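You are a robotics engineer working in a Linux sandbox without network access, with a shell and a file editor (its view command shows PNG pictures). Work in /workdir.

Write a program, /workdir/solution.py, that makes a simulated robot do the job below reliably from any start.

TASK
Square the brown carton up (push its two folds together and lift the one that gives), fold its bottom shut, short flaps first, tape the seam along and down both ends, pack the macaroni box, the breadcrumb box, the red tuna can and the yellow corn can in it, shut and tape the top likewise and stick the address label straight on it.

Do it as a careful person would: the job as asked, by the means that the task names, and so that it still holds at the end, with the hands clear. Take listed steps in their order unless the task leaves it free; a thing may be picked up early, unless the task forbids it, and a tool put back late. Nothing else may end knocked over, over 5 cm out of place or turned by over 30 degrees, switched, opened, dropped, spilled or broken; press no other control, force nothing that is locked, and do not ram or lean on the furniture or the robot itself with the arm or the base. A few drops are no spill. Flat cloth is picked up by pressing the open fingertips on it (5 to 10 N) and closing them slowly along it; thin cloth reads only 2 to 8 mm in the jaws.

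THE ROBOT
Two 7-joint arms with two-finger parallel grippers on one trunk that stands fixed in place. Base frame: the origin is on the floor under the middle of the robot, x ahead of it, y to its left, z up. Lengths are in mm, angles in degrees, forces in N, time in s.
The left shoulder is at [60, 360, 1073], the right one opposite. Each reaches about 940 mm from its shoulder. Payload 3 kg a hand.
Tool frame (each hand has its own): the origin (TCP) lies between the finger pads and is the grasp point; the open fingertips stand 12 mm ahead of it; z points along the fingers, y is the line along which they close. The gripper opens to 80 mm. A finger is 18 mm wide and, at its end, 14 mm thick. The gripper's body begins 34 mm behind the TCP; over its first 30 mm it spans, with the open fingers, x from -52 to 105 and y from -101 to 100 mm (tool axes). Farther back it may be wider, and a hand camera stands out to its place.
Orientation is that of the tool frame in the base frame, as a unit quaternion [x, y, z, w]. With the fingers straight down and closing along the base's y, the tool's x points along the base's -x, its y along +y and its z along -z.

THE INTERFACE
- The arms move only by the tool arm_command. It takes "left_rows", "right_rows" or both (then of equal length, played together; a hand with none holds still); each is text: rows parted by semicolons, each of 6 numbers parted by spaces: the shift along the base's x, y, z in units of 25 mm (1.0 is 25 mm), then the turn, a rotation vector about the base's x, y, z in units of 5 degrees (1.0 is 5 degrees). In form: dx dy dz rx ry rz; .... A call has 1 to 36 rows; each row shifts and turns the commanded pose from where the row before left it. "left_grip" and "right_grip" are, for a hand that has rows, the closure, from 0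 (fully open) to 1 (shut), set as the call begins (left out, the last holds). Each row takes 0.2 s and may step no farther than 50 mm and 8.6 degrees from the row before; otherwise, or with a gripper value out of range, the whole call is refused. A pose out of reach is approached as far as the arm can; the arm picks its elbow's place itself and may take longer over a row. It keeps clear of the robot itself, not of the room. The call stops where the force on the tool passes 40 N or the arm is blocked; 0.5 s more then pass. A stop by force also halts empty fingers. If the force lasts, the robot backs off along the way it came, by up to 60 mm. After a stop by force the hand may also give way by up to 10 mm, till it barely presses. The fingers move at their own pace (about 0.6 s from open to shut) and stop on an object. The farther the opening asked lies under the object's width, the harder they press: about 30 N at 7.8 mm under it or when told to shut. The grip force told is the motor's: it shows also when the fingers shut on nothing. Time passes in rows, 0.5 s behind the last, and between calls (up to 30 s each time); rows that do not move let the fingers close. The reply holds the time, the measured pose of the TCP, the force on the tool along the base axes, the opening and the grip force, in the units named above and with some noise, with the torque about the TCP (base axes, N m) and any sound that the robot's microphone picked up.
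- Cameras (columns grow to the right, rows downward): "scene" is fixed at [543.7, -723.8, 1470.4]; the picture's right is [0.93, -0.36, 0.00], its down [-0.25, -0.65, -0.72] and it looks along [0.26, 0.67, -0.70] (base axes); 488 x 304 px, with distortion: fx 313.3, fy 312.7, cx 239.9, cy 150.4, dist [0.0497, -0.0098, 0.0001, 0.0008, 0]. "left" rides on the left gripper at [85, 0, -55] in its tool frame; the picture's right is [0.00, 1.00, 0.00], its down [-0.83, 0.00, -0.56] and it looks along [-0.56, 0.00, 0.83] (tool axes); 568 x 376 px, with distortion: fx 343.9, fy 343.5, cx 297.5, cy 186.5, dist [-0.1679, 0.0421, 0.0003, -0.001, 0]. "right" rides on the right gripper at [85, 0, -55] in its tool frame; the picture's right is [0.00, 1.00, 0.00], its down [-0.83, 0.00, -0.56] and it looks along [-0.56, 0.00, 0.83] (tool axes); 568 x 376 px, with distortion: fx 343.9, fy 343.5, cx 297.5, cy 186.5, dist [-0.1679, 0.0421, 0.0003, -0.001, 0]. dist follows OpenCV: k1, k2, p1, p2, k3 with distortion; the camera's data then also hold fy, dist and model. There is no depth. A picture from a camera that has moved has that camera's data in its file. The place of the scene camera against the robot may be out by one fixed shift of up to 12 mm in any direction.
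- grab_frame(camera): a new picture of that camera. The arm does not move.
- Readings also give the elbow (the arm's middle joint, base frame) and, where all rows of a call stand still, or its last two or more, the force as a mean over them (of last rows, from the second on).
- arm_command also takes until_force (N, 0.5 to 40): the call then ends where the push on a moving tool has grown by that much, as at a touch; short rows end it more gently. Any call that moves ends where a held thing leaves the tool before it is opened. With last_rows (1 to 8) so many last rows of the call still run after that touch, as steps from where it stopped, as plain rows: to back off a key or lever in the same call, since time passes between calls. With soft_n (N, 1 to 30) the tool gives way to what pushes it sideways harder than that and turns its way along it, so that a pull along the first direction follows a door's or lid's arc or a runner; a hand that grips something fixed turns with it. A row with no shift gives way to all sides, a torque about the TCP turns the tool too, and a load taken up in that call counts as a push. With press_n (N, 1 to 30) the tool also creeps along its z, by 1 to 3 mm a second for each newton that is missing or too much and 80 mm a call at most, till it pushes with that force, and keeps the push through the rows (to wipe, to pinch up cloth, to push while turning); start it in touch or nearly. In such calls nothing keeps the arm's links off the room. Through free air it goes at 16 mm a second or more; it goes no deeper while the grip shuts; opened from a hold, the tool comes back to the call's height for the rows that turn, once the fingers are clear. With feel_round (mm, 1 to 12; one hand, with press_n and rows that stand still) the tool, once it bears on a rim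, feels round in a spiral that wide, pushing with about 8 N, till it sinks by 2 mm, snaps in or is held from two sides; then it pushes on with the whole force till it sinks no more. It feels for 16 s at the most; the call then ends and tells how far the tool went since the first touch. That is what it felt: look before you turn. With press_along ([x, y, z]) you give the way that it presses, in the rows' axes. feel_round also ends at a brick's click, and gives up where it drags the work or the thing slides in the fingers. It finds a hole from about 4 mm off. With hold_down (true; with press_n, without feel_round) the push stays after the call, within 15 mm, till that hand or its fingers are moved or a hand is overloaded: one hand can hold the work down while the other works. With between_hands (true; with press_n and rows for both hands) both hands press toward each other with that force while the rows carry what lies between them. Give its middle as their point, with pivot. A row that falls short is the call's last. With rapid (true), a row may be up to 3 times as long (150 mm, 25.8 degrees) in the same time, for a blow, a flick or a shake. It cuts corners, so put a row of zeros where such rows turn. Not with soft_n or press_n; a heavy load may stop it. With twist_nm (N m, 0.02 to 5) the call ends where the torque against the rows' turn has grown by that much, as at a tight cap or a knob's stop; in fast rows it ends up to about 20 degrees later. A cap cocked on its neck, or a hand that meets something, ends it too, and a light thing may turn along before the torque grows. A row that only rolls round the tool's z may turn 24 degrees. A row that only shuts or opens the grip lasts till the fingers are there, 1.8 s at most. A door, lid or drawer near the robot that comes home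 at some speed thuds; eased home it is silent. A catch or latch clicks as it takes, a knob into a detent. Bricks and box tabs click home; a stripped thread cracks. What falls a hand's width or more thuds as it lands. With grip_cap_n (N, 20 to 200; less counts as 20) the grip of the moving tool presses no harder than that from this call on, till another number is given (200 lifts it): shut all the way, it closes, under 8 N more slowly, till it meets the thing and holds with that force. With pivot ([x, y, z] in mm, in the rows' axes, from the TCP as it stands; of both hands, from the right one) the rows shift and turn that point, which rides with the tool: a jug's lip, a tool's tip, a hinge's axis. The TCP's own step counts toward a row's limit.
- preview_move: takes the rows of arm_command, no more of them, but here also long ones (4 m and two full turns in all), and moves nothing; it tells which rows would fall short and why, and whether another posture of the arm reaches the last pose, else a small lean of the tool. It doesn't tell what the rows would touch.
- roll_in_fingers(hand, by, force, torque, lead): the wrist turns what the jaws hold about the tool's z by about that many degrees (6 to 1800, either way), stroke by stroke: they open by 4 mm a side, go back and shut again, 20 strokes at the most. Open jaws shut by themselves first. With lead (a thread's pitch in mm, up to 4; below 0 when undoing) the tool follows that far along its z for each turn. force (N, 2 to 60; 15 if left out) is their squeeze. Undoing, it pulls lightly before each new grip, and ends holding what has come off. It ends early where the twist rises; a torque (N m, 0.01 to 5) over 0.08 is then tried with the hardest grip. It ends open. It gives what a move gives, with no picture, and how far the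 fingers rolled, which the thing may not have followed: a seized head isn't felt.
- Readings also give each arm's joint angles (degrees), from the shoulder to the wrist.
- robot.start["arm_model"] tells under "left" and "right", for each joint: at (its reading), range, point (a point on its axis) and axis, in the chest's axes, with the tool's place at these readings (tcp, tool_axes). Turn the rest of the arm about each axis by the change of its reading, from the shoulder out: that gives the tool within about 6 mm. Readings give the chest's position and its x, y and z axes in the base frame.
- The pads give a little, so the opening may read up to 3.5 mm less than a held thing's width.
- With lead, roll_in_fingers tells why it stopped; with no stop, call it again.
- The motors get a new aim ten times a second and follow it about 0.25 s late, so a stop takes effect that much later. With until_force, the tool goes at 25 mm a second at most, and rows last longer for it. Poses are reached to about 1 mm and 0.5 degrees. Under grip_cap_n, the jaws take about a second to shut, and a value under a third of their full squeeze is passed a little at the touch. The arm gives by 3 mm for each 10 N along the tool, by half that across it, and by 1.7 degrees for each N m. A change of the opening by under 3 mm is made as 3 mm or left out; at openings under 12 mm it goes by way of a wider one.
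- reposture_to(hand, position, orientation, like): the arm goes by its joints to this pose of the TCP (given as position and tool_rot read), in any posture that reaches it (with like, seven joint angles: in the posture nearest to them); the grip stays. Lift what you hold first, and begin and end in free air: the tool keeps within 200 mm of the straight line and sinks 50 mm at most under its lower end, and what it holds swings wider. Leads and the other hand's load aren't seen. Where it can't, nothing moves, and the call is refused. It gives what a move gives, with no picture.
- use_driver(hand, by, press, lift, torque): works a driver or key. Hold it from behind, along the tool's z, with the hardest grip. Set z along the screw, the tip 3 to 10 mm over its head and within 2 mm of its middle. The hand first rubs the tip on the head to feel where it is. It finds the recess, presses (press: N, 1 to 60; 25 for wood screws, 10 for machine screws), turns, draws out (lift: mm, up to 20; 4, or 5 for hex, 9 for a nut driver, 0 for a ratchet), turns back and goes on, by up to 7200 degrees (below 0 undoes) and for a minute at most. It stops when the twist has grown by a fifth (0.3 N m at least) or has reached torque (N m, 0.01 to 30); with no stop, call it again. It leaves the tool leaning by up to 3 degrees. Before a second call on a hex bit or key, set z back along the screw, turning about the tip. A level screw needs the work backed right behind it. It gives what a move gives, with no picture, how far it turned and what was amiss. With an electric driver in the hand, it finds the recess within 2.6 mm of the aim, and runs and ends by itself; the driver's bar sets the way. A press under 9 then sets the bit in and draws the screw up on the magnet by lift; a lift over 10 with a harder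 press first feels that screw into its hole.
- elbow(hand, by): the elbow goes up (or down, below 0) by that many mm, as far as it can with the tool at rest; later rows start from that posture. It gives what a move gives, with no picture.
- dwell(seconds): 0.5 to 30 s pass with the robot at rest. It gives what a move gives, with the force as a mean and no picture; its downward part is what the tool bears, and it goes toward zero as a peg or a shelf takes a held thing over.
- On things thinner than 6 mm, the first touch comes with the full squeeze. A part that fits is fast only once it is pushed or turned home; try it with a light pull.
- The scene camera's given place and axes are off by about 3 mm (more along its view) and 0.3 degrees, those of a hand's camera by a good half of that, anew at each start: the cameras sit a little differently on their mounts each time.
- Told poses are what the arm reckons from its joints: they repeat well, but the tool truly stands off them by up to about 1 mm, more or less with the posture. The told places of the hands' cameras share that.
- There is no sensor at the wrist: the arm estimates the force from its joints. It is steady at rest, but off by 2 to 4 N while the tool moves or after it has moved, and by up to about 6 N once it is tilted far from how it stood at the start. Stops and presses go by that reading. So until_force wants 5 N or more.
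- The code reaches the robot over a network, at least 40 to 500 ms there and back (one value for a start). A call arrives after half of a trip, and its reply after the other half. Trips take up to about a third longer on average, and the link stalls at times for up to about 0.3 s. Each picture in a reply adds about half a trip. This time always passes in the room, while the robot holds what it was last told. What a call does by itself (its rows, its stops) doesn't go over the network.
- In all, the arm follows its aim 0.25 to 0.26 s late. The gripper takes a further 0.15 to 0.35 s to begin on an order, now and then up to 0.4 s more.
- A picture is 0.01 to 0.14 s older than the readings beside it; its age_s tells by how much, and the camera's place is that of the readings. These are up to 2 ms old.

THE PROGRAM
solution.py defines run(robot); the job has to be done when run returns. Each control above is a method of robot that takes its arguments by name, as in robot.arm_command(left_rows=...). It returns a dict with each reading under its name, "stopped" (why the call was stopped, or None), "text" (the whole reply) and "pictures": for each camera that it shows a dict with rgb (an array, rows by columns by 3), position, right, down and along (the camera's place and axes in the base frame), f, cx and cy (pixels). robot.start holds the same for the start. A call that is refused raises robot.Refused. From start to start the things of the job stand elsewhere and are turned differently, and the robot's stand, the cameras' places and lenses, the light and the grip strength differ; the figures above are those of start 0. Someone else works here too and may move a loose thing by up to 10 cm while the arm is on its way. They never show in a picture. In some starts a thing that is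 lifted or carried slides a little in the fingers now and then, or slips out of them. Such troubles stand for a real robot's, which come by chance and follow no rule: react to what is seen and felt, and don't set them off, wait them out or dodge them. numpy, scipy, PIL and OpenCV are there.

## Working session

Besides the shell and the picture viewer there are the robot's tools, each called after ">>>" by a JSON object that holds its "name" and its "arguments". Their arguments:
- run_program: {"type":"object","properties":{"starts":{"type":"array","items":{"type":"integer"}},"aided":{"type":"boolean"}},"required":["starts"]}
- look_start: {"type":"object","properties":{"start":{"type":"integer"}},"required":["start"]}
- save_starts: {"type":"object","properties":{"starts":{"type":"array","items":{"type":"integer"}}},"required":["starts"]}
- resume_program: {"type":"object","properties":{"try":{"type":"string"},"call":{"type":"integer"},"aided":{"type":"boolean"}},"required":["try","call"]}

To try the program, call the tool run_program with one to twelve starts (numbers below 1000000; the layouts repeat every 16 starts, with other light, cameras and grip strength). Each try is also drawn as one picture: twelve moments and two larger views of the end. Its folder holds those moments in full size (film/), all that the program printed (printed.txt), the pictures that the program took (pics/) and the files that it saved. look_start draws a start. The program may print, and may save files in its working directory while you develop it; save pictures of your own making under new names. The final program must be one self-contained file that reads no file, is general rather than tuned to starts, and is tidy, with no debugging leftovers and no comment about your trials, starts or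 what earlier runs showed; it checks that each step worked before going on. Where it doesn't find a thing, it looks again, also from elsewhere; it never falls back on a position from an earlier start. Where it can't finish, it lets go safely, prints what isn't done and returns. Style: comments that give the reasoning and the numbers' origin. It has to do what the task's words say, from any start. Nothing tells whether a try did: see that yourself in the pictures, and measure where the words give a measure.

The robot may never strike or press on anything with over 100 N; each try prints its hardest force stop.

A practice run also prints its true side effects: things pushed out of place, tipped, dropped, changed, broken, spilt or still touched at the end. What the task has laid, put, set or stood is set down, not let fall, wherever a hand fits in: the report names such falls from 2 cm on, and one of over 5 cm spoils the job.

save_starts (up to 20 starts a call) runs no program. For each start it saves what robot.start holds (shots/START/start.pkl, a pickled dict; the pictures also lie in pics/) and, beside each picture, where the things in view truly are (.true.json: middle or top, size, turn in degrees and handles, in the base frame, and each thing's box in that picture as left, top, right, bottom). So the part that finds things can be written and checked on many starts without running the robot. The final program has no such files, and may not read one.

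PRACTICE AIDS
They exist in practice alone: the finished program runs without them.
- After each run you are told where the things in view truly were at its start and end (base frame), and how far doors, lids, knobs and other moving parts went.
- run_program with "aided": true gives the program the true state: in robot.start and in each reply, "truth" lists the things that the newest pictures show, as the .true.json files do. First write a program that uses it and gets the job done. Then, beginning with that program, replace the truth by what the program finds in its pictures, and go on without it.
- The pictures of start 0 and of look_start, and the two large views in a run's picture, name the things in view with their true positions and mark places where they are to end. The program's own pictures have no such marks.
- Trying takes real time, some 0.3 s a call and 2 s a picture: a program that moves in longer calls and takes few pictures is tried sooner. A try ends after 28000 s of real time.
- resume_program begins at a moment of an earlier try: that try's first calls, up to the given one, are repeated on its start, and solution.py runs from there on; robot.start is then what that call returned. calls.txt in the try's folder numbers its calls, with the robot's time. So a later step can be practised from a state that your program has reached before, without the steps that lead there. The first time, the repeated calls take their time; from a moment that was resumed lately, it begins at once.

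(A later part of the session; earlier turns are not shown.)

View /tmp/s0_scene.png

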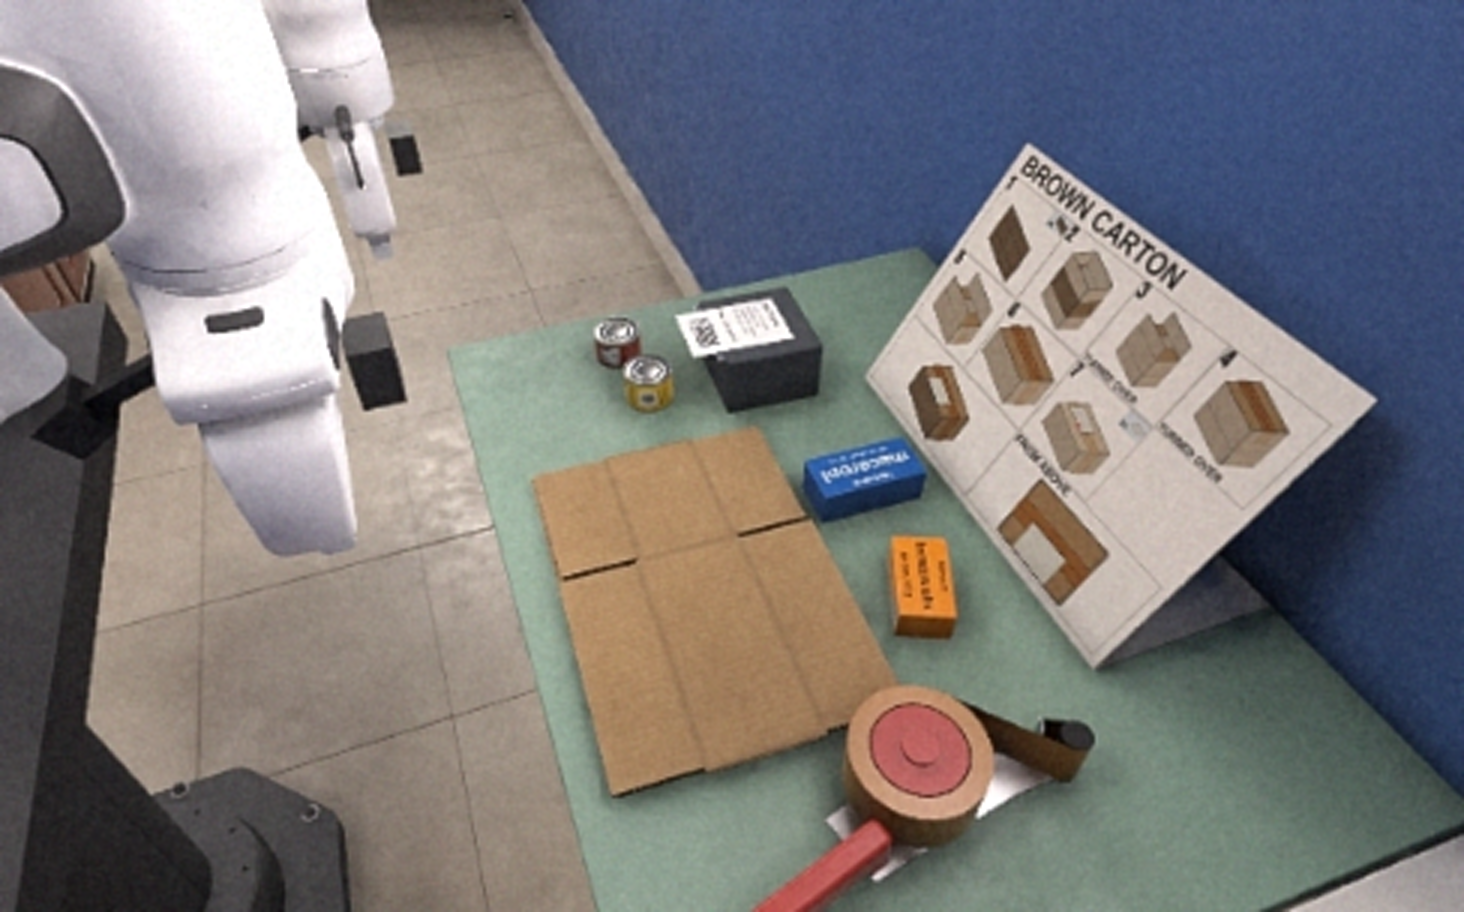

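View /tmp/s0_right.png

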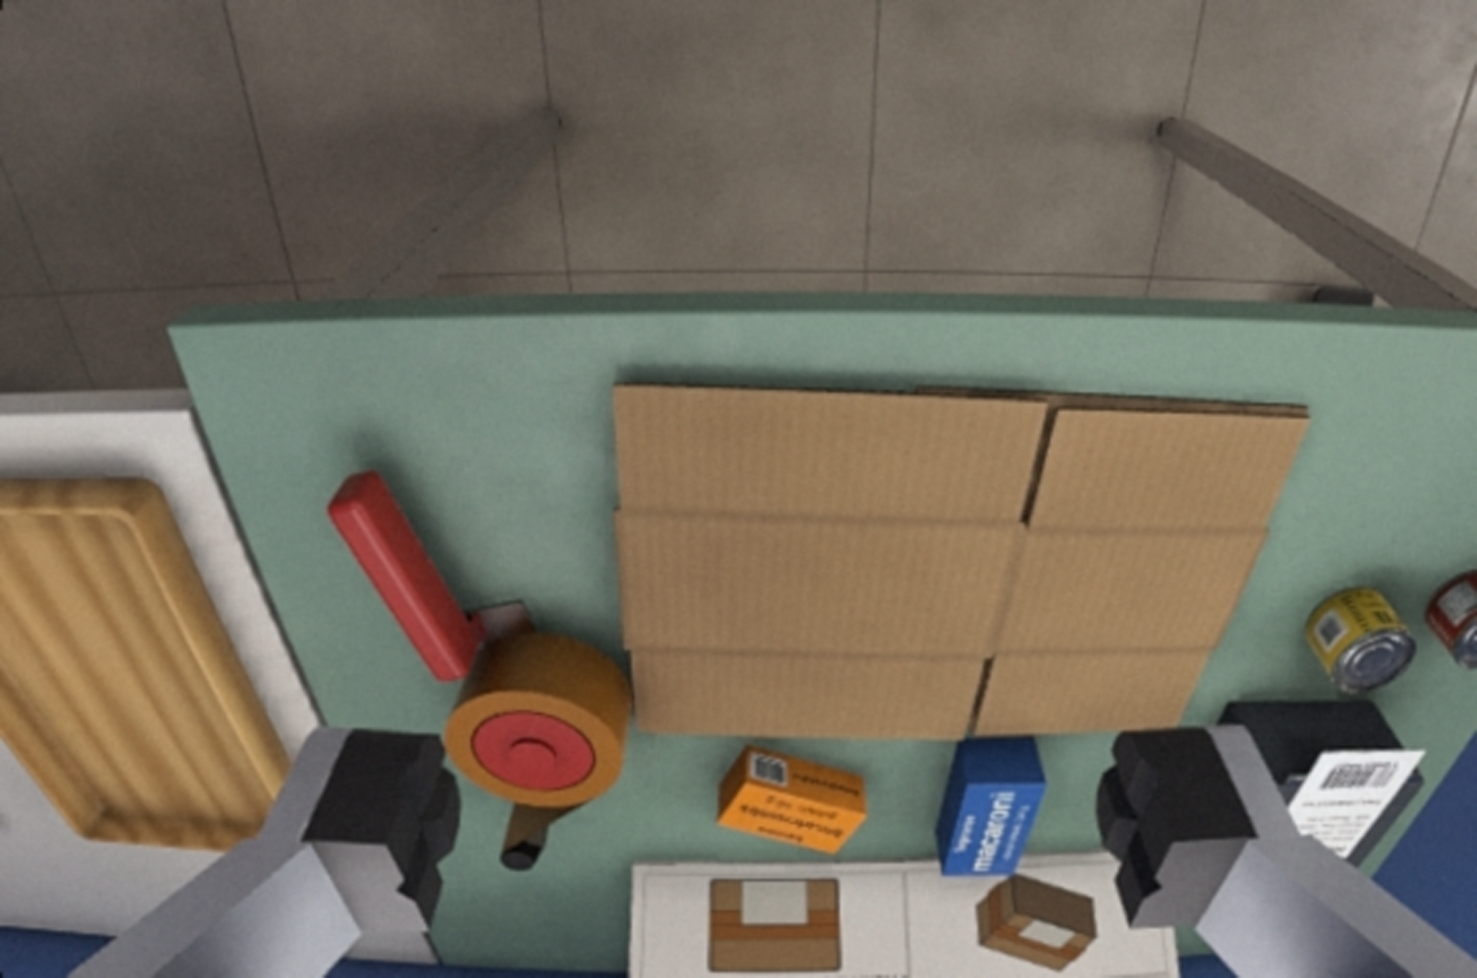

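View /tmp/all_scene.png

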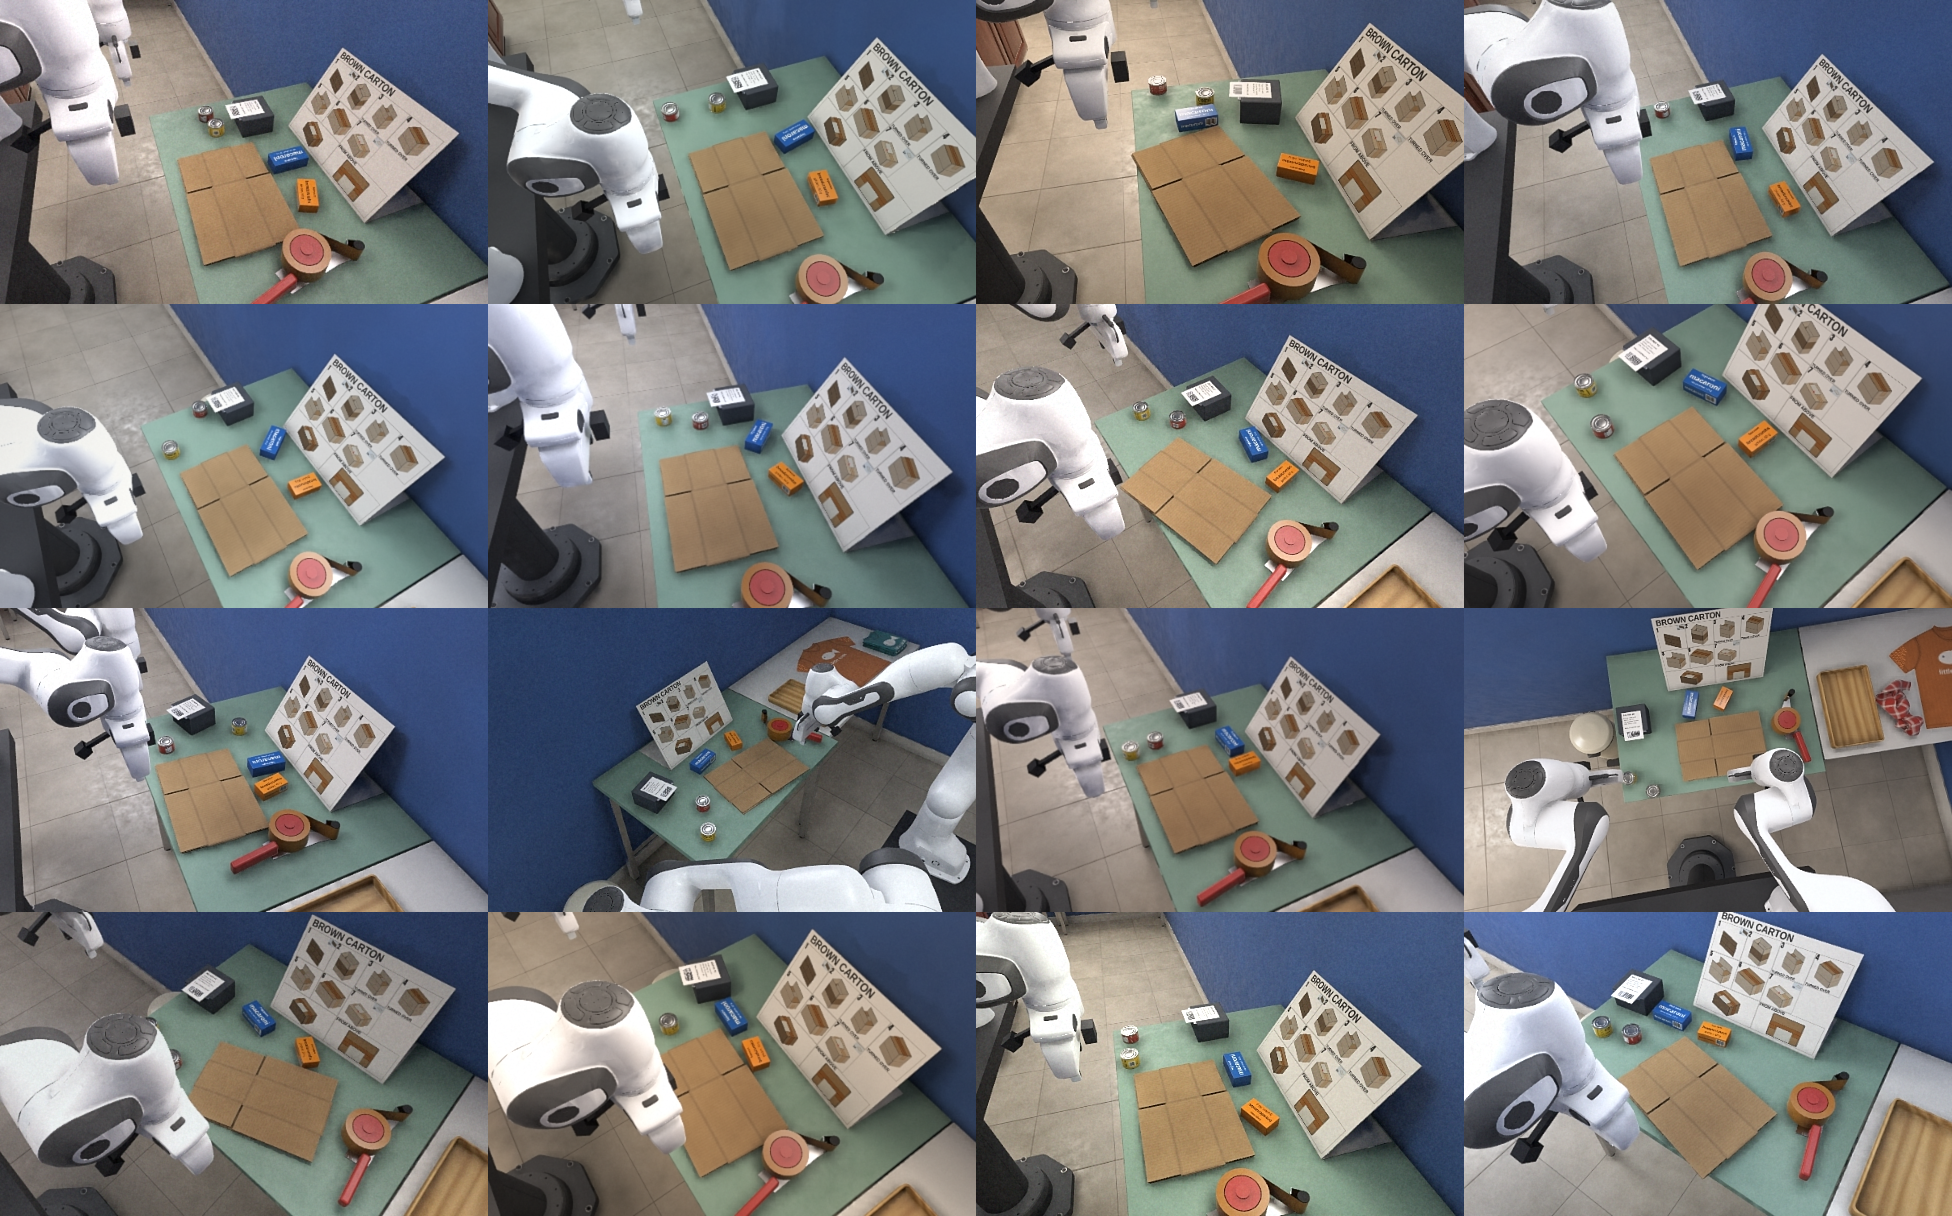

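```bash
cd /workdir; cat > /tmp/tab.py <<'E'
import json,pickle,numpy as np
names=set()
for i in range(16):
    T={}
    for c in ('scene','right','left'):
        for t in json.load(open(f'shots/{i}/pics/000_{c}.true.json'))['things']:
            T[t['name']]=t
    names|=set(T)
    d=pickle.load(open(f'shots/{i}/start.pkl','rb'))
    print('==',i,'L',d['left_position'],d['left_tool_rot'],'R',d['right_position'],d['right_tool_rot'],'chest',d['chest position'],'scene',d['pictures']['scene']['position'],d['pictures']['scene']['f'])
    s=''
    for n,t in T.items():
        if 'moves' in t: continue
        s+=f"  {n.replace('brown ','')}:{[int(x) for x in t.get('centre',t.get('top'))]}{[int(x) for x in t['size']]}y{int(t['yaw'])}"
    print(s)
print(names)
E
python3 /tmp/tab.py
```

```text
== 0 L [514.5, 127.1, 993.2] [0.0, 1.0, 0.0, 0.0] R [465.3, -304.9, 1089.1] [0.001, 1.0, 0.0, 0.0] chest [0.1, -0.0, 1073.1] scene [ 543.7 -723.8 1470.4] 313.3
  carton:[718, -132, 752][220, 101, 4]y-92  macaroni box:[911, -155, 770][110, 54, 40]y178  carton inside:[673, -130, 828][208, 138]y-92  breadcrumb box:[900, -293, 767][90, 50, 34]y-114  red tuna can:[740, 150, 769][55, 55, 38]y91  yellow corn can:[752, 65, 771][55, 55, 42]y-135  address label:[853, 62, 825][76, 114, 0]y-94  label feeder:[879, 61, 787][120, 118, 75]y-94
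== 1 L [558.2, 124.3, 1060.5] [0.0, 1.0, 0.0, 0.0] R [458.0, -434.8, 999.1] [0.001, 1.0, 0.0, 0.0] chest [-0.1, -0.1, 1073.1] scene [ 510.1 -768.6 1624.5] 349.8
  carton:[723, -275, 752][220, 101, 4]y-90  macaroni box:[915, -227, 770][110, 54, 40]y-168  carton inside:[678, -275, 828][208, 138]y-90  breadcrumb box:[909, -411, 767][90, 50, 34]y-99  red tuna can:[589, -2, 769][55, 55, 38]y174  yellow corn can:[741, -17, 771][55, 55, 42]y44  address label:[848, -5, 825][76, 114, 0]y-90  red tape gun:[747, -646, 779][307, 125, 58]y10  label feeder:[874, -5, 787][120, 118, 75]y-90
== 2 L [645.3, 222.1, 1035.8] [0.001, 1.0, 0.0, -0.001] R [524.1, -263.3, 1039.0] [0.0, 1.0, 0.0, 0.0] chest [0.1, 0.2, 1072.9] scene [ 606.5 -820.1 1403.2] 378.4
  carton:[688, -141, 752][220, 101, 4]y-74  macaroni box:[721, 25, 770][110, 54, 40]y3  carton inside:[646, -153, 828][208, 138]y-74  breadcrumb box:[924, -219, 767][90, 50, 34]y150  red tuna can:[631, 216, 769][55, 55, 38]y33  yellow corn can:[762, 115, 771][55, 55, 42]y-27  address label:[879, 51, 825][76, 114, 0]y-105  label feeder:[904, 44, 787][120, 118, 75]y-105
== 3 L [546.6, 296.7, 1076.1] [0.001, 1.0, 0.0, 0.0] R [543.8, -169.8, 1094.6] [0.001, 1.0, 0.0, 0.0] chest [-0.1, -0.1, 1073.2] scene [ 564.9 -562.8 1547.1] 313.7
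  carton:[723, -25, 752][220, 101, 4]y-90  macaroni box:[893, 37, 770][110, 54, 40]y79  carton inside:[678, -25, 828][208, 138]y-90  breadcrumb box:[928, -194, 767][90, 50, 34]y-89  red tuna can:[689, 276, 769][55, 55, 38]y143  yellow corn can:[588, 251, 771][55, 55, 42]y16  address label:[848, 245, 825][76, 114, 0]y-90  label feeder:[874, 245, 787][120, 118, 75]y-90  red tape gun:[747, -396, 779][307, 125, 58]y10
== 4 L [444.1, 529.1, 1074.2] [0.0, 1.0, -0.001, -0.001] R [442.0, -407.4, 1023.5] [0.001, 1.0, 0.0, -0.001] chest [-0.0, 0.0, 1073.0] scene [ 521.1 -779.6 1669. ] 322.4
  macaroni box:[924, -263, 770][110, 54, 40]y-142  carton inside:[678, -325, 828][208, 138]y-90  breadcrumb box:[924, -450, 767][90, 50, 34]y175  red tuna can:[765, -9, 769][55, 55, 38]y10  yellow corn can:[605, -130, 771][55, 55, 42]y-32  address label:[848, -55, 825][76, 114, 0]y-90
== 5 L [590.0, 117.0, 1050.4] [0.0, 1.0, 0.0, 0.0] R [493.3, -380.1, 1079.5] [0.0, 1.0, 0.0, 0.0] chest [0.1, 0.0, 1073.1] scene [ 635.3 -813.8 1508.6] 327.9
  carton:[723, -225, 752][220, 101, 4]y-90  macaroni box:[919, -110, 770][110, 54, 40]y51  carton inside:[678, -225, 828][208, 138]y-90  breadcrumb box:[939, -292, 767][90, 50, 34]y-68  red tuna can:[752, 11, 769][55, 55, 38]y-93  yellow corn can:[634, 60, 771][55, 55, 42]y133  address label:[848, 45, 825][76, 114, 0]y-90  label feeder:[874, 45, 787][120, 118, 75]y-90
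== 6 L [650.3, 154.2, 1034.5] [0.0, 1.0, 0.0, 0.0] R [440.9, -283.1, 1045.9] [0.0, 1.0, 0.0, 0.0] chest [-0.0, 0.0, 1073.1] scene [ 445.5 -659.4 1586.2] 330.6
  carton:[661, -131, 752][220, 101, 4]y-73  macaroni box:[926, -165, 770][110, 54, 40]y75  carton inside:[618, -144, 828][208, 138]y-73  breadcrumb box:[920, -310, 767][90, 50, 34]y9  red tuna can:[783, 64, 769][55, 55, 38]y-161  yellow corn can:[700, 169, 771][55, 55, 42]y-120  address label:[888, 78, 825][76, 114, 0]y-92  label feeder:[914, 77, 787][120, 118, 75]y-92
== 7 L [670.1, 132.7, 998.2] [0.0, 1.0, 0.0, 0.0] R [461.7, -396.0, 1004.1] [0.0, 1.0, 0.0, 0.001] chest [-0.1, 0.0, 1073.1] scene [ 494.5 -716.2 1634.8] 391.8
  carton:[735, -298, 752][220, 101, 4]y-92  macaroni box:[924, -172, 770][110, 54, 40]y-70  carton inside:[690, -297, 828][208, 138]y-92  breadcrumb box:[925, -388, 767][90, 50, 34]y1  red tuna can:[634, -107, 769][55, 55, 38]y131  yellow corn can:[668, 37, 771][55, 55, 42]y-89  address label:[839, -7, 825][76, 114, 0]y-85  label feeder:[865, -5, 787][120, 118, 75]y-85  red tape gun:[751, -632, 779][307, 125, 58]y17
== 8 L [582.6, 181.7, 990.4] [0.0, 1.0, 0.0, 0.0] R [504.0, -222.5, 1043.7] [0.0, 1.0, -0.001, 0.0] chest [-0.0, -0.1, 1072.9] scene [ 446.3 -934.6 1658.2] 407.7
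  carton:[706, -48, 752][220, 101, 4]y-94  macaroni box:[913, -88, 770][110, 54, 40]y174  carton inside:[661, -44, 828][208, 138]y-94  breadcrumb box:[882, -182, 767][90, 50, 34]y9  red tuna can:[649, 137, 769][55, 55, 38]y130  yellow corn can:[915, 127, 771][55, 55, 42]y164  address label:[756, 235, 825][76, 114, 0]y-74  label feeder:[781, 242, 787][120, 118, 75]y-74
== 9 L [414.7, 585.2, 1051.0] [0.001, 1.0, 0.0, 0.0] R [548.3, -363.7, 993.3] [0.0, 1.0, 0.0, 0.0] chest [-0.1, 0.0, 1073.2] scene [  52.1  703.7 1989.6] 407.7
  macaroni box:[915, -171, 770][110, 54, 40]y-85  carton inside:[679, -191, 828][208, 138]y-101  breadcrumb box:[902, -356, 767][90, 50, 34]y-27  red tuna can:[761, -2, 769][55, 55, 38]y-95  yellow corn can:[658, 84, 771][55, 55, 42]y-166  address label:[905, 82, 825][76, 114, 0]y-79  red tape gun:[746, -553, 779][307, 125, 58]y11
== 10 L [495.8, 147.1, 1085.4] [-0.001, 1.0, 0.0, 0.0] R [451.8, -343.3, 1036.8] [0.0, 1.0, 0.0, 0.0] chest [-0.0, 0.1, 1073.0] scene [  443.1 -1025.2  1702.5] 407.7
  carton:[723, -175, 752][220, 101, 4]y-90  macaroni box:[918, -100, 770][110, 54, 40]y-87  carton inside:[678, -175, 828][208, 138]y-90  breadcrumb box:[916, -215, 767][90, 50, 34]y-178  red tuna can:[691, 9, 769][55, 55, 38]y-167  yellow corn can:[601, -8, 771][55, 55, 42]y174  address label:[848, 95, 825][76, 114, 0]y-90
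== 11 L [628.6, 218.3, 1071.7] [0.0, 1.0, -0.001, 0.0] R [582.1, -275.2, 1013.6] [0.001, 1.0, 0.001, 0.001] chest [0.2, -0.1, 1072.8] scene [ 566.9  -96.3 1823.9] 252.6
  carton:[723, -125, 752][220, 101, 4]y-90  macaroni box:[917, -98, 770][110, 54, 40]y162  carton inside:[678, -125, 828][208, 138]y-90  breadcrumb box:[922, -239, 767][90, 50, 34]y145  red tuna can:[578, 109, 769][55, 55, 38]y2  yellow corn can:[645, 199, 771][55, 55, 42]y38  address label:[848, 145, 825][76, 114, 0]y-90  red tape gun:[747, -496, 779][307, 125, 58]y10  label feeder:[874, 145, 787][120, 118, 75]y-90
== 12 L [610.9, 116.8, 1069.2] [0.0, 1.0, 0.0, 0.0] R [434.8, -395.5, 1045.8] [-0.001, 1.0, 0.0, 0.0] chest [0.2, -0.0, 1072.9] scene [ 349.2 -643.5 1627.8] 355.5
  carton:[709, -301, 752][220, 101, 4]y-71  macaroni box:[929, -192, 770][110, 54, 40]y-105  carton inside:[667, -316, 828][208, 138]y-71  breadcrumb box:[927, -381, 767][90, 50, 34]y-129  red tuna can:[639, -111, 769][55, 55, 38]y110  yellow corn can:[671, 27, 771][55, 55, 42]y-119  address label:[875, -5, 825][76, 114, 0]y-88  label feeder:[901, -4, 787][120, 118, 75]y-88
== 13 L [616.2, 218.8, 1044.1] [0.0, 1.0, 0.0, 0.0] R [553.3, -355.1, 1077.7] [0.0, 1.0, 0.0, 0.0] chest [-0.0, -0.1, 1073.3] scene [ 531.9 -625.6 1659.5] 364.0
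  carton:[732, -185, 752][220, 101, 4]y-95  macaroni box:[910, -82, 770][110, 54, 40]y84  carton inside:[687, -181, 828][208, 138]y-95  breadcrumb box:[894, -229, 767][90, 50, 34]y75  red tuna can:[650, 51, 769][55, 55, 38]y90  yellow corn can:[742, -2, 771][55, 55, 42]y24  address label:[902, 76, 825][76, 114, 0]y-109  red tape gun:[742, -518, 779][307, 125, 58]y9  label feeder:[927, 68, 787][120, 118, 75]y-109
== 14 L [424.0, 569.5, 1063.1] [-0.002, 1.0, -0.001, 0.0] R [504.2, -306.2, 997.2] [0.0, 1.0, 0.0, 0.0] chest [0.0, -0.0, 1073.1] scene [ 645.2 -874.3 1447.8] 329.1
  macaroni box:[900, -194, 770][110, 54, 40]y89  carton inside:[678, -225, 828][208, 138]y-90  breadcrumb box:[900, -381, 767][90, 50, 34]y116  red tuna can:[606, 68, 769][55, 55, 38]y83  yellow corn can:[596, -59, 771][55, 55, 42]y-109  address label:[848, 45, 825][76, 114, 0]y-90
== 15 L [513.0, 127.5, 1072.7] [0.0, 1.0, 0.0, 0.0] R [420.9, -311.3, 1030.0] [0.0, 1.0, 0.0, 0.0] chest [-0.2, -0.0, 1073.1] scene [ 293.6 -621.9 1547.4] 347.3
  carton:[711, -248, 752][220, 101, 4]y-105  macaroni box:[895, -99, 770][110, 54, 40]y-86  carton inside:[668, -237, 828][208, 138]y-105  breadcrumb box:[905, -251, 767][90, 50, 34]y-78  red tuna can:[766, -46, 769][55, 55, 38]y28  yellow corn can:[737, 47, 771][55, 55, 42]y3  address label:[878, 40, 825][76, 114, 0]y-83
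{'address label', 'brown carton inside', 'brown carton left bottom flap', 'brown carton back top flap', 'brown carton right top flap', 'label feeder', 'yellow corn can', 'brown carton', 'macaroni box', 'brown carton front bottom flap', 'breadcrumb box', 'brown carton left top flap', 'brown carton left wall', 'brown carton back wall', 'brown carton back bottom flap', 'brown carton right bottom flap', 'red tuna can', 'brown carton right wall', 'red tape gun', 'brown carton front top flap'}
```

```bash
mkdir -p /workdir/dev && cd /workdir/dev && cat > lib0.py <<'E'
import numpy as np, cv2, pickle, json, os, time
from scipy.spatial.transform import Rotation as Rot
np.set_printoptions(precision=1, suppress=True, linewidth=200)
def unit(v):
    v=np.asarray(v,float); return v/np.linalg.norm(v)
def rotv(axis,deg): return Rot.from_rotvec(unit(axis)*np.radians(deg)).as_matrix()
def frame(z,y):
    z=unit(z); y=np.asarray(y,float); y=unit(y-z*(y@z)); return np.column_stack([np.cross(y,z),y,z])
DOWN=frame([0,0,-1],[0,1,0])
CAMP=np.array([85.,0,-55]); CAMA=unit([-0.56,0,0.83])
def cam_pose(pos,target,right):
    a=unit(np.array(target,float)-pos); r=np.array(right,float); r=unit(r-a*(r@a)); d=np.cross(a,r)
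    Ct=np.column_stack([[0,1,0],np.cross(CAMA,[0,1,0]),CAMA])
    R=np.column_stack([r,d,a])@Ct.T
    return np.array(pos,float)-R@CAMP,R
class Bot:
    def __init__(s,robot):
        s.r=robot; s.last=robot.start; s.n=0
    def pose(s,h):
        return np.array(s.last[h+'_position'],float),Rot.from_quat(s.last[h+'_tool_rot']).as_matrix()
    def rows(s,p0,R0,p1,R1,step=40,ang=8,n=None):
        rv=np.degrees(Rot.from_matrix(R1@R0.T).as_rotvec()); d=np.array(p1)-p0
        if n is None: n=max(1,int(np.ceil(max(np.linalg.norm(d)/step,np.linalg.norm(rv)/ang))))
        return [np.r_[d/n/25,rv/n/5]]*n
    def txt(s,rows): return '; '.join(' '.join('%.4f'%x for x in r) for r in rows)
    def call(s,name,**k):
        t=time.time()
        r=getattr(s.r,name)(**k)
        if 'left_position' in r: s.last=r
        return r
    def show(s,h,tag=''):
        l=s.last
        print(tag,'t',l['t'],h,l[h+'_position'],'F',l[h+'_contact_force'],'T',l[h+'_wrist_torque'],'gap',l[h+'_finger_gap'],'gf',l[h+'_grasp_force'],'q',l[h+'_joint angles'],'stop',l['stopped'])
    def move(s,h,p,R=None,step=40,ang=8,grip=None,**k):
        p0,R0=s.pose(h)
        if R is None: R=R0
        rows=s.rows(p0,R0,p,R,step,ang)
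        if grip is not None: k[h+'_grip']=grip
        while rows:
            r=s.call('arm_command',**{h+'_rows':s.txt(rows[:36])},**k); rows=rows[36:]
            if r['stopped']: break
        s.show(h,'move err %.1f'%np.linalg.norm(s.pose(h)[0]-p))
        return r
    def pic(s,cam):
        r=s.call('grab_frame',camera=cam); return r['pictures'][cam]
    def look(s,h,pos,target,right=(0,1,0)):
        p,R=cam_pose(np.array(pos,float),target,right); s.move(h,p,R); return s.pic(h)
E
cat > e1.py <<'E'
def run(robot):
    b=Bot(robot)
    print([a for a in dir(robot) if not a.startswith('_')], os.getcwd())
    r=b.move('right',[500,-300,1100])
    print(r['text']); print(r.keys(), r['pictures'].keys())
    b.look('right',[720,-250,1150],[1080,-200,900])
    print(b.last['text'])
    b.look('right',[820,-330,1030],[1060,-290,870])
    b.look('right',[820,-140,1050],[1080,-140,900])
    b.look('right',[600,-520,1100],[750,-510,780])
    b.look('right',[740,-510,1020],[760,-510,780])
    b.look('right',[780,-510,930],[850,-510,780])
    b.look('right',[640,-510,930],[700,-510,780])
    b.look('right',[720,-700,960],[790,-520,780],right=(-1,0,0))
    b.look('right',[640,-400,1100],[760,-400,780])
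    b.look('right',[740,-350,930],[780,-510,780],right=(1,0,0))
    b.look('right',[500,-400,1100],[760,-400,780])
    b.look('left',[700,100,1000],[850,62,820])
    b.look('left',[640,100,900],[850,62,800])
    b.look('left',[760,240,930],[840,62,800],right=(1,0.3,0))
    b.pic('scene')
E
cat lib0.py e1.py > ../solution.py
```

```text
(no output)
```

>>> {"name": "run_program", "arguments": {"starts": [0], "aided": true}}

```text
start 0: the program ran to its end; ended at 36 s after 30 calls; force stops 0; side effects: none; picture: runs/002_start0/film.png
truly, at the start (base frame, mm): brown carton middle [718.0, -132.0, 752.0], turned -92.0 degrees; macaroni box middle [911.0, -155.0, 770.0], turned 178.0 degrees; brown carton inside top [673.0, -130.0, 828.0], turned -92.0 degrees; breadcrumb box middle [900.0, -293.0, 767.0], turned -114.0 degrees; red tuna can middle [740.0, 150.0, 769.0], turned 91.0 degrees; yellow corn can middle [752.0, 65.0, 771.0], turned -135.0 degrees; address label middle [853.0, 62.0, 825.0], turned -94.0 degrees; brown carton left bottom flap middle [634.0, -93.0, 758.0], turned to 0.0 degrees (shut 90.0, open 0.0); brown carton back bottom flap middle [623.0, -278.0, 761.0], turned to 0.0 degrees (shut 90.0, open 0.0); brown carton front bottom flap middle [629.0, -128.0, 752.0], turned to 0.0 degrees (shut 90.0, open 0.0); brown carton right bottom flap middle [625.0, -313.0, 754.0], turned to -0.0 degrees (shut 90.0, open 0.0); brown carton left wall middle [719.0, -97.0, 758.0], turned to 2.0 degrees (shut 90.0, open 0.0); brown carton back wall middle [711.0, -282.0, 761.0], turned to 178.0 degrees (shut 90.0, open 0.0); brown carton right wall middle [710.0, -317.0, 754.0], turned to 2.0 degrees (shut 90.0, open 0.0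); label feeder middle [879.0, 61.0, 787.0], turned -94.0 degrees; brown carton left top flap middle [804.0, -100.0, 758.0], turned to 0.0 degrees (shut 90.0, open 0.0)
truly, at the end (base frame, mm): brown carton middle [718.0, -132.0, 752.0], turned -92.0 degrees; macaroni box middle [911.0, -155.0, 770.0], turned 178.0 degrees; brown carton inside top [673.0, -130.0, 828.0], turned -92.0 degrees; breadcrumb box middle [900.0, -293.0, 767.0], turned -114.0 degrees; red tuna can middle [740.0, 150.0, 769.0], turned 91.0 degrees; yellow corn can middle [752.0, 65.0, 771.0], turned -135.0 degrees; address label middle [853.0, 62.0, 825.0], turned -94.0 degrees; label feeder middle [879.0, 61.0, 787.0], turned -94.0 degrees; brown carton left top flap middle [804.0, -100.0, 758.0], turned to 0.0 degrees (shut 90.0, open 0.0); brown carton left wall middle [719.0, -97.0, 758.0], turned to 2.0 degrees (shut 90.0, open 0.0); brown carton right bottom flap middle [625.0, -313.0, 754.0], turned to -0.0 degrees (shut 90.0, open 0.0); brown carton back bottom flap middle [623.0, -278.0, 761.0], turned to 0.0 degrees (shut 90.0, open 0.0); brown carton front top flap middle [807.0, -136.0, 752.0], turned to 0.0 degrees (shut 90.0, open 0.0); brown carton left bottom flap middle [634.0, -93.0, 758.0], turned to 0.0 degrees (shut 90.0, open 0.0); brown carton right wall middle [710.0, -317.0, 754.0], turned to 2.0 degrees (shut 90.0, open 0.0); brown carton back wall middle [711.0, -282.0, 761.0], turned to 178.0 degrees (shut 90.0, open 0.0)
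truly, parts that move: brown carton left bottom flap turns from 90 (shut) to 0 (open) degrees: 0 at the start, 0 to 0 on the way, 0 at the end; brown carton back bottom flap turns from 90 (shut) to 0 (open) degrees: 0 at the start, 0 to 0 on the way, 0 at the end; brown carton front bottom flap turns from 90 (shut) to 0 (open) degrees: 0 at the start, 0 to 0 on the way, 0 at the end; brown carton right bottom flap turns from 90 (shut) to 0 (open) degrees: -0 at the start, -0 to -0 on the way, -0 at the end; brown carton left wall turns from 90 (shut) to 0 (open) degrees: 2 at the start, 2 to 2 on the way, 2 at the end; brown carton back wall turns from 90 (shut) to 0 (open) degrees: 178 at the start, 178 to 178 on the way, 178 at the end; brown carton right wall turns from 90 (shut) to 0 (open) degrees: 2 at the start, 2 to 2 on the way, 2 at the end; brown carton left top flap turns from 90 (shut) to 0 (open) degrees: 0 at the start, 0 to 0 on the way, 0 at the end
.0, -0.5, -0.4]
right_wrist_torque: [0.11, -0.09, -0.1]
right_finger_gap: 79.9
right_grasp_force: 0.1
right_joint angles: [4.0, 27.4, 6.0, 78.4, -0.7, 52.9, 4.4]
right_elbow: [276.9, -335.9, 1315.9]
right joints allow a turn about the tool's z of: [120.0, -230.0]
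chest position: [-0.2, -0.1, 1073.1]
chest axes: [[1.0, 0.0001, 0.0003], [-0.0001, 1.0, 0.0001], [-0.0003, -0.0001, 1.0]]
move err 1.2 t 5.5 right [919.8, -317.5, 1011.4] F [-1.2, -0.1, 0.0] T [0.09, 0.06, 0.01] gap 79.9 gf 0.0 q [-1.0, 56.2, 5.9, 47.8, 1.2, 53.8, -4.6] stop None
move err 35.7 t 7.4 right [918.3, -175.2, 1032.1] F [-0.7, 0.8, 0.3] T [0.17, 0.03, -0.06] gap 79.9 gf 0.1 q [13.2, 70.5, -1.6, 19.8, -2.9, 64.4, 12.3] stop None
move err 0.3 t 11.8 right [675.3, -517.2, 1032.8] F [-0.6, 0.1, -1.2] T [-0.04, 0.08, -0.05] gap 79.9 gf 0.0 q [38.9, 47.1, -73.6, 89.7, 41.2, 85.9, -39.5] stop None
move err 44.6 t 13.9 right [754.0, -513.1, 960.0] F [0.4, 0.1, -1.4] T [0.04, 0.27, -0.11] gap 79.9 gf 0.2 q [1.2, 73.0, -54.2, 24.9, 43.1, 113.8, -20.9] stop None
move err 130.3 t 15.6 right [759.9, -513.5, 951.0] F [1.7, -2.1, -1.2] T [0.19, 0.25, -0.08] gap 79.9 gf 0.0 q [-0.3, 72.7, -47.5, 24.2, 37.8, 111.4, -19.6] stop None
move err 0.8 t 17.3 right [711.2, -510.0, 859.0] F [-0.2, -0.8, -0.2] T [0.14, 0.1, 0.03] gap 79.9 gf 0.1 q [26.4, 58.0, -53.7, 84.0, 41.9, 73.7, -33.7] stop None
move err 2.1 t 20.2 right [745.1, -606.4, 925.1] F [-1.3, 1.3, 0.3] T [-0.04, 0.01, -0.09] gap 79.9 gf 0.1 q [6.4, 43.5, -37.3, 87.2, 47.8, 56.8, -129.2] stop None
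move err 1.1 t 23.1 right [708.8, -400.0, 1026.4] F [0.3, 0.2, -1.9] T [-0.02, 0.15, 0.05] gap 79.9 gf 0.0 q [38.6, 44.2, -60.2, 80.8, 32.8, 89.1, -21.7] stop None
move err 1.0 t 26.0 right [757.0, -444.8, 896.8] F [-2.1, -0.3, 1.6] T [0.11, -0.06, 0.0] gap 79.9 gf 0.0 q [48.2, 63.7, -68.1, 95.7, 58.6, 53.3, 48.6] stop None
move err 1.7 t 29.1 right [590.2, -398.5, 1052.5] F [0.0, 1.3, -0.5] T [-0.04, 0.17, 0.03] gap 79.9 gf 0.0 q [90.2, 28.2, -100.7, 125.8, 33.7, 59.0, -28.8] stop None
move err 1.1 t 31.6 left [790.2, 84.8, 954.2] F [0.3, 0.1, -1.3] T [0.0, -0.03, 0.06] gap 79.9 gf 0.1 q [16.0, 45.6, 5.4, 69.6, 1.7, 57.5, 13.5] stop None
move err 1.1 t 33.1 left [740.2, 85.8, 897.0] F [0.3, -0.5, 0.0] T [0.16, -0.16, 0.35] gap 79.9 gf 0.0 q [26.3, 35.7, -5.3, 106.6, -8.1, 6.7, 23.3] stop None
move err 1.1 t 35.5 left [797.0, 148.0, 911.4] F [-0.4, -1.1, -0.7] T [0.24, -0.33, 0.24] gap 79.9 gf 0.1 q [-13.4, 48.1, 34.7, 85.6, -12.3, 37.7, -52.2] stop None
```

```bash
cd /workdir; ls -R runs/002_start0 | head -70; head -30 runs/002_start0/printed.txt; head -5 runs/002_start0/calls.txt | cut -c1-300
```

```text
runs/002_start0:
calls.txt
film
film.png
pics
printed.txt
solution.py

runs/002_start0/film:
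00_0s.png
01_6s.png
02_6s.png
03_12s.png
04_17s.png
05_23s.png
06_23s.png
07_29s.png
08_35s.png
09_36s.png
10_36s.png
11_36s.png

runs/002_start0/pics:
000_left.json
000_left.png
000_right.json
000_right.png
000_scene.json
000_scene.png
003_right.json
003_right.png
006_right.json
006_right.png
008_right.json
008_right.png
011_right.json
011_right.png
013_right.json
013_right.png
015_right.json
015_right.png
018_right.json
018_right.png
020_right.json
020_right.png
023_right.json
023_right.png
025_right.json
025_right.png
028_right.json
028_right.png
030_left.json
030_left.png
032_left.json
032_left.png
035_left.json
035_left.png
036_scene.json
036_scene.png
['Refused', 'start'] /workdir/runs/002_start0
move err 0.7 t 1.3 right [500.1, -299.4, 1099.6] F [-0.6, -0.7, 0.0] T [0.13, 0.14, 0.0] gap 79.9 gf 0.0 q [2.3, -19.2, 5.1, 134.8, 1.8, 64.3, 6.3] stop None
t: 1.3
left_position: [514.6, 127.3, 993.2]
left_tool_rot: [0.0, 1.0, 0.0, 0.0]
left_contact_force: [-0.1, 0.1, -0.2]
left_wrist_torque: [0.02, 0.0, 0.36]
left_finger_gap: 79.9
left_grasp_force: 0.0
left_joint angles: [20.8, -0.7, 6.3, 131.7, 0.1, 49.0, 27.0]
left_elbow: [130.1, 324.2, 1390.0]
right_position: [500.1, -299.4, 1099.6]
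right_tool_rot: [0.0, 1.0, 0.0, 0.0]
right_contact_force: [-0.6, -0.7, 0.0]
right_wrist_torque: [0.13, 0.14, 0.0]
right_finger_gap: 79.9
right_grasp_force: 0.0
right_joint angles: [2.3, -19.2, 5.1, 134.8, 1.8, 64.3, 6.3]
right_elbow: [34.0, -353.9, 1398.1]
right joints allow a turn about the tool's z of: [120.0, -260.0]
chest position: [0.1, -0.0, 1073.1]
chest axes: [[1.0, 0.0, 0.0], [0.0, 1.0, 0.0], [0.0, 0.0, 1.0]]
dict_keys(['stopped', 'text', 't', 'left_position', 'left_tool_rot', 'left_contact_force', 'left_wrist_torque', 'left_finger_gap', 'left_grasp_force', 'left_joint angles', 'left_elbow', 'right_position', 'right_tool_rot', 'right_contact_force', 'right_wrist_torque', 'right_finger_gap', 'right_grasp_force', 'right_joint angles', 'right_elbow', "right joints allow a turn about the tool's z of", 'chest position', 'chest axes', 'truth', 'pictures']) dict_keys([])
move err 1.5 t 3.6 right [817.7, -239.7, 1130.9] F [-2.0, -0.5, -0.4] T [0.11, -0.09, -0.1] gap 79.9 gf 0.1 q [4.0, 27.4, 6.0, 78.4, -0.7, 52.9, 4.4] stop None
t: 3.6
left_position: [514.1, 127.0, 993.3]
left_tool_rot: [0.001, 1.0, 0.0, 0.0]
left_contact_force: [0.4, -0.4, -0.2]
left_wrist_torque: [0.03, 0.03, 0.18]
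left_finger_gap: 79.9
1 1.3 s arm_command
2 3.6 s arm_command
3 3.7 s grab_frame
4 5.5 s arm_command
5 5.6 s grab_frame
```

```bash
cd /workdir; cat > dev/mont.py <<'E'
#!/usr/bin/env python3
"""mont.py out cols scale files... (file may have :x0,y0,x1,y1 crop and :r rotate180)"""
import sys,cv2,numpy as np,os
out=sys.argv[1]; cols=int(sys.argv[2]); sc=float(sys.argv[3]); ims=[]
for a in sys.argv[4:]:
    parts=a.split(':'); im=cv2.imread(parts[0])
    for p in parts[1:]:
        if p=='r': im=im[::-1,::-1].copy()
        else:
            x0,y0,x1,y1=map(int,p.split(',')); im=im[y0:y1,x0:x1]
    im=cv2.resize(im,None,fx=sc,fy=sc,interpolation=cv2.INTER_CUBIC if sc>1 else cv2.INTER_AREA)
    cv2.putText(im,os.path.basename(parts[0])[:-4],(3,14),0,0.5,(0,255,255),1)
    ims.append(im)
H=max(i.shape[0] for i in ims); W=max(i.shape[1] for i in ims)
rows=(len(ims)+cols-1)//cols
M=np.zeros((rows*H,cols*W,3),np.uint8)
for k,im in enumerate(ims): M[k//cols*H:k//cols*H+im.shape[0],k%cols*W:k%cols*W+im.shape[1]]=im
cv2.imwrite(out,M)
E
chmod +x dev/mont.py; P=runs/002_start0/pics; dev/mont.py /tmp/a.png 2 1.6 $P/003_right.png:r $P/006_right.png:r $P/008_right.png:r $P/030_left.png:r; dev/mont.py /tmp/b.png 3 1.15 $P/011_right.png $P/013_right.png $P/018_right.png $P/020_right.png $P/023_right.png $P/025_right.png $P/032_left.png $P/035_left.png $P/015_right.png
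```

```text
(no output)
```

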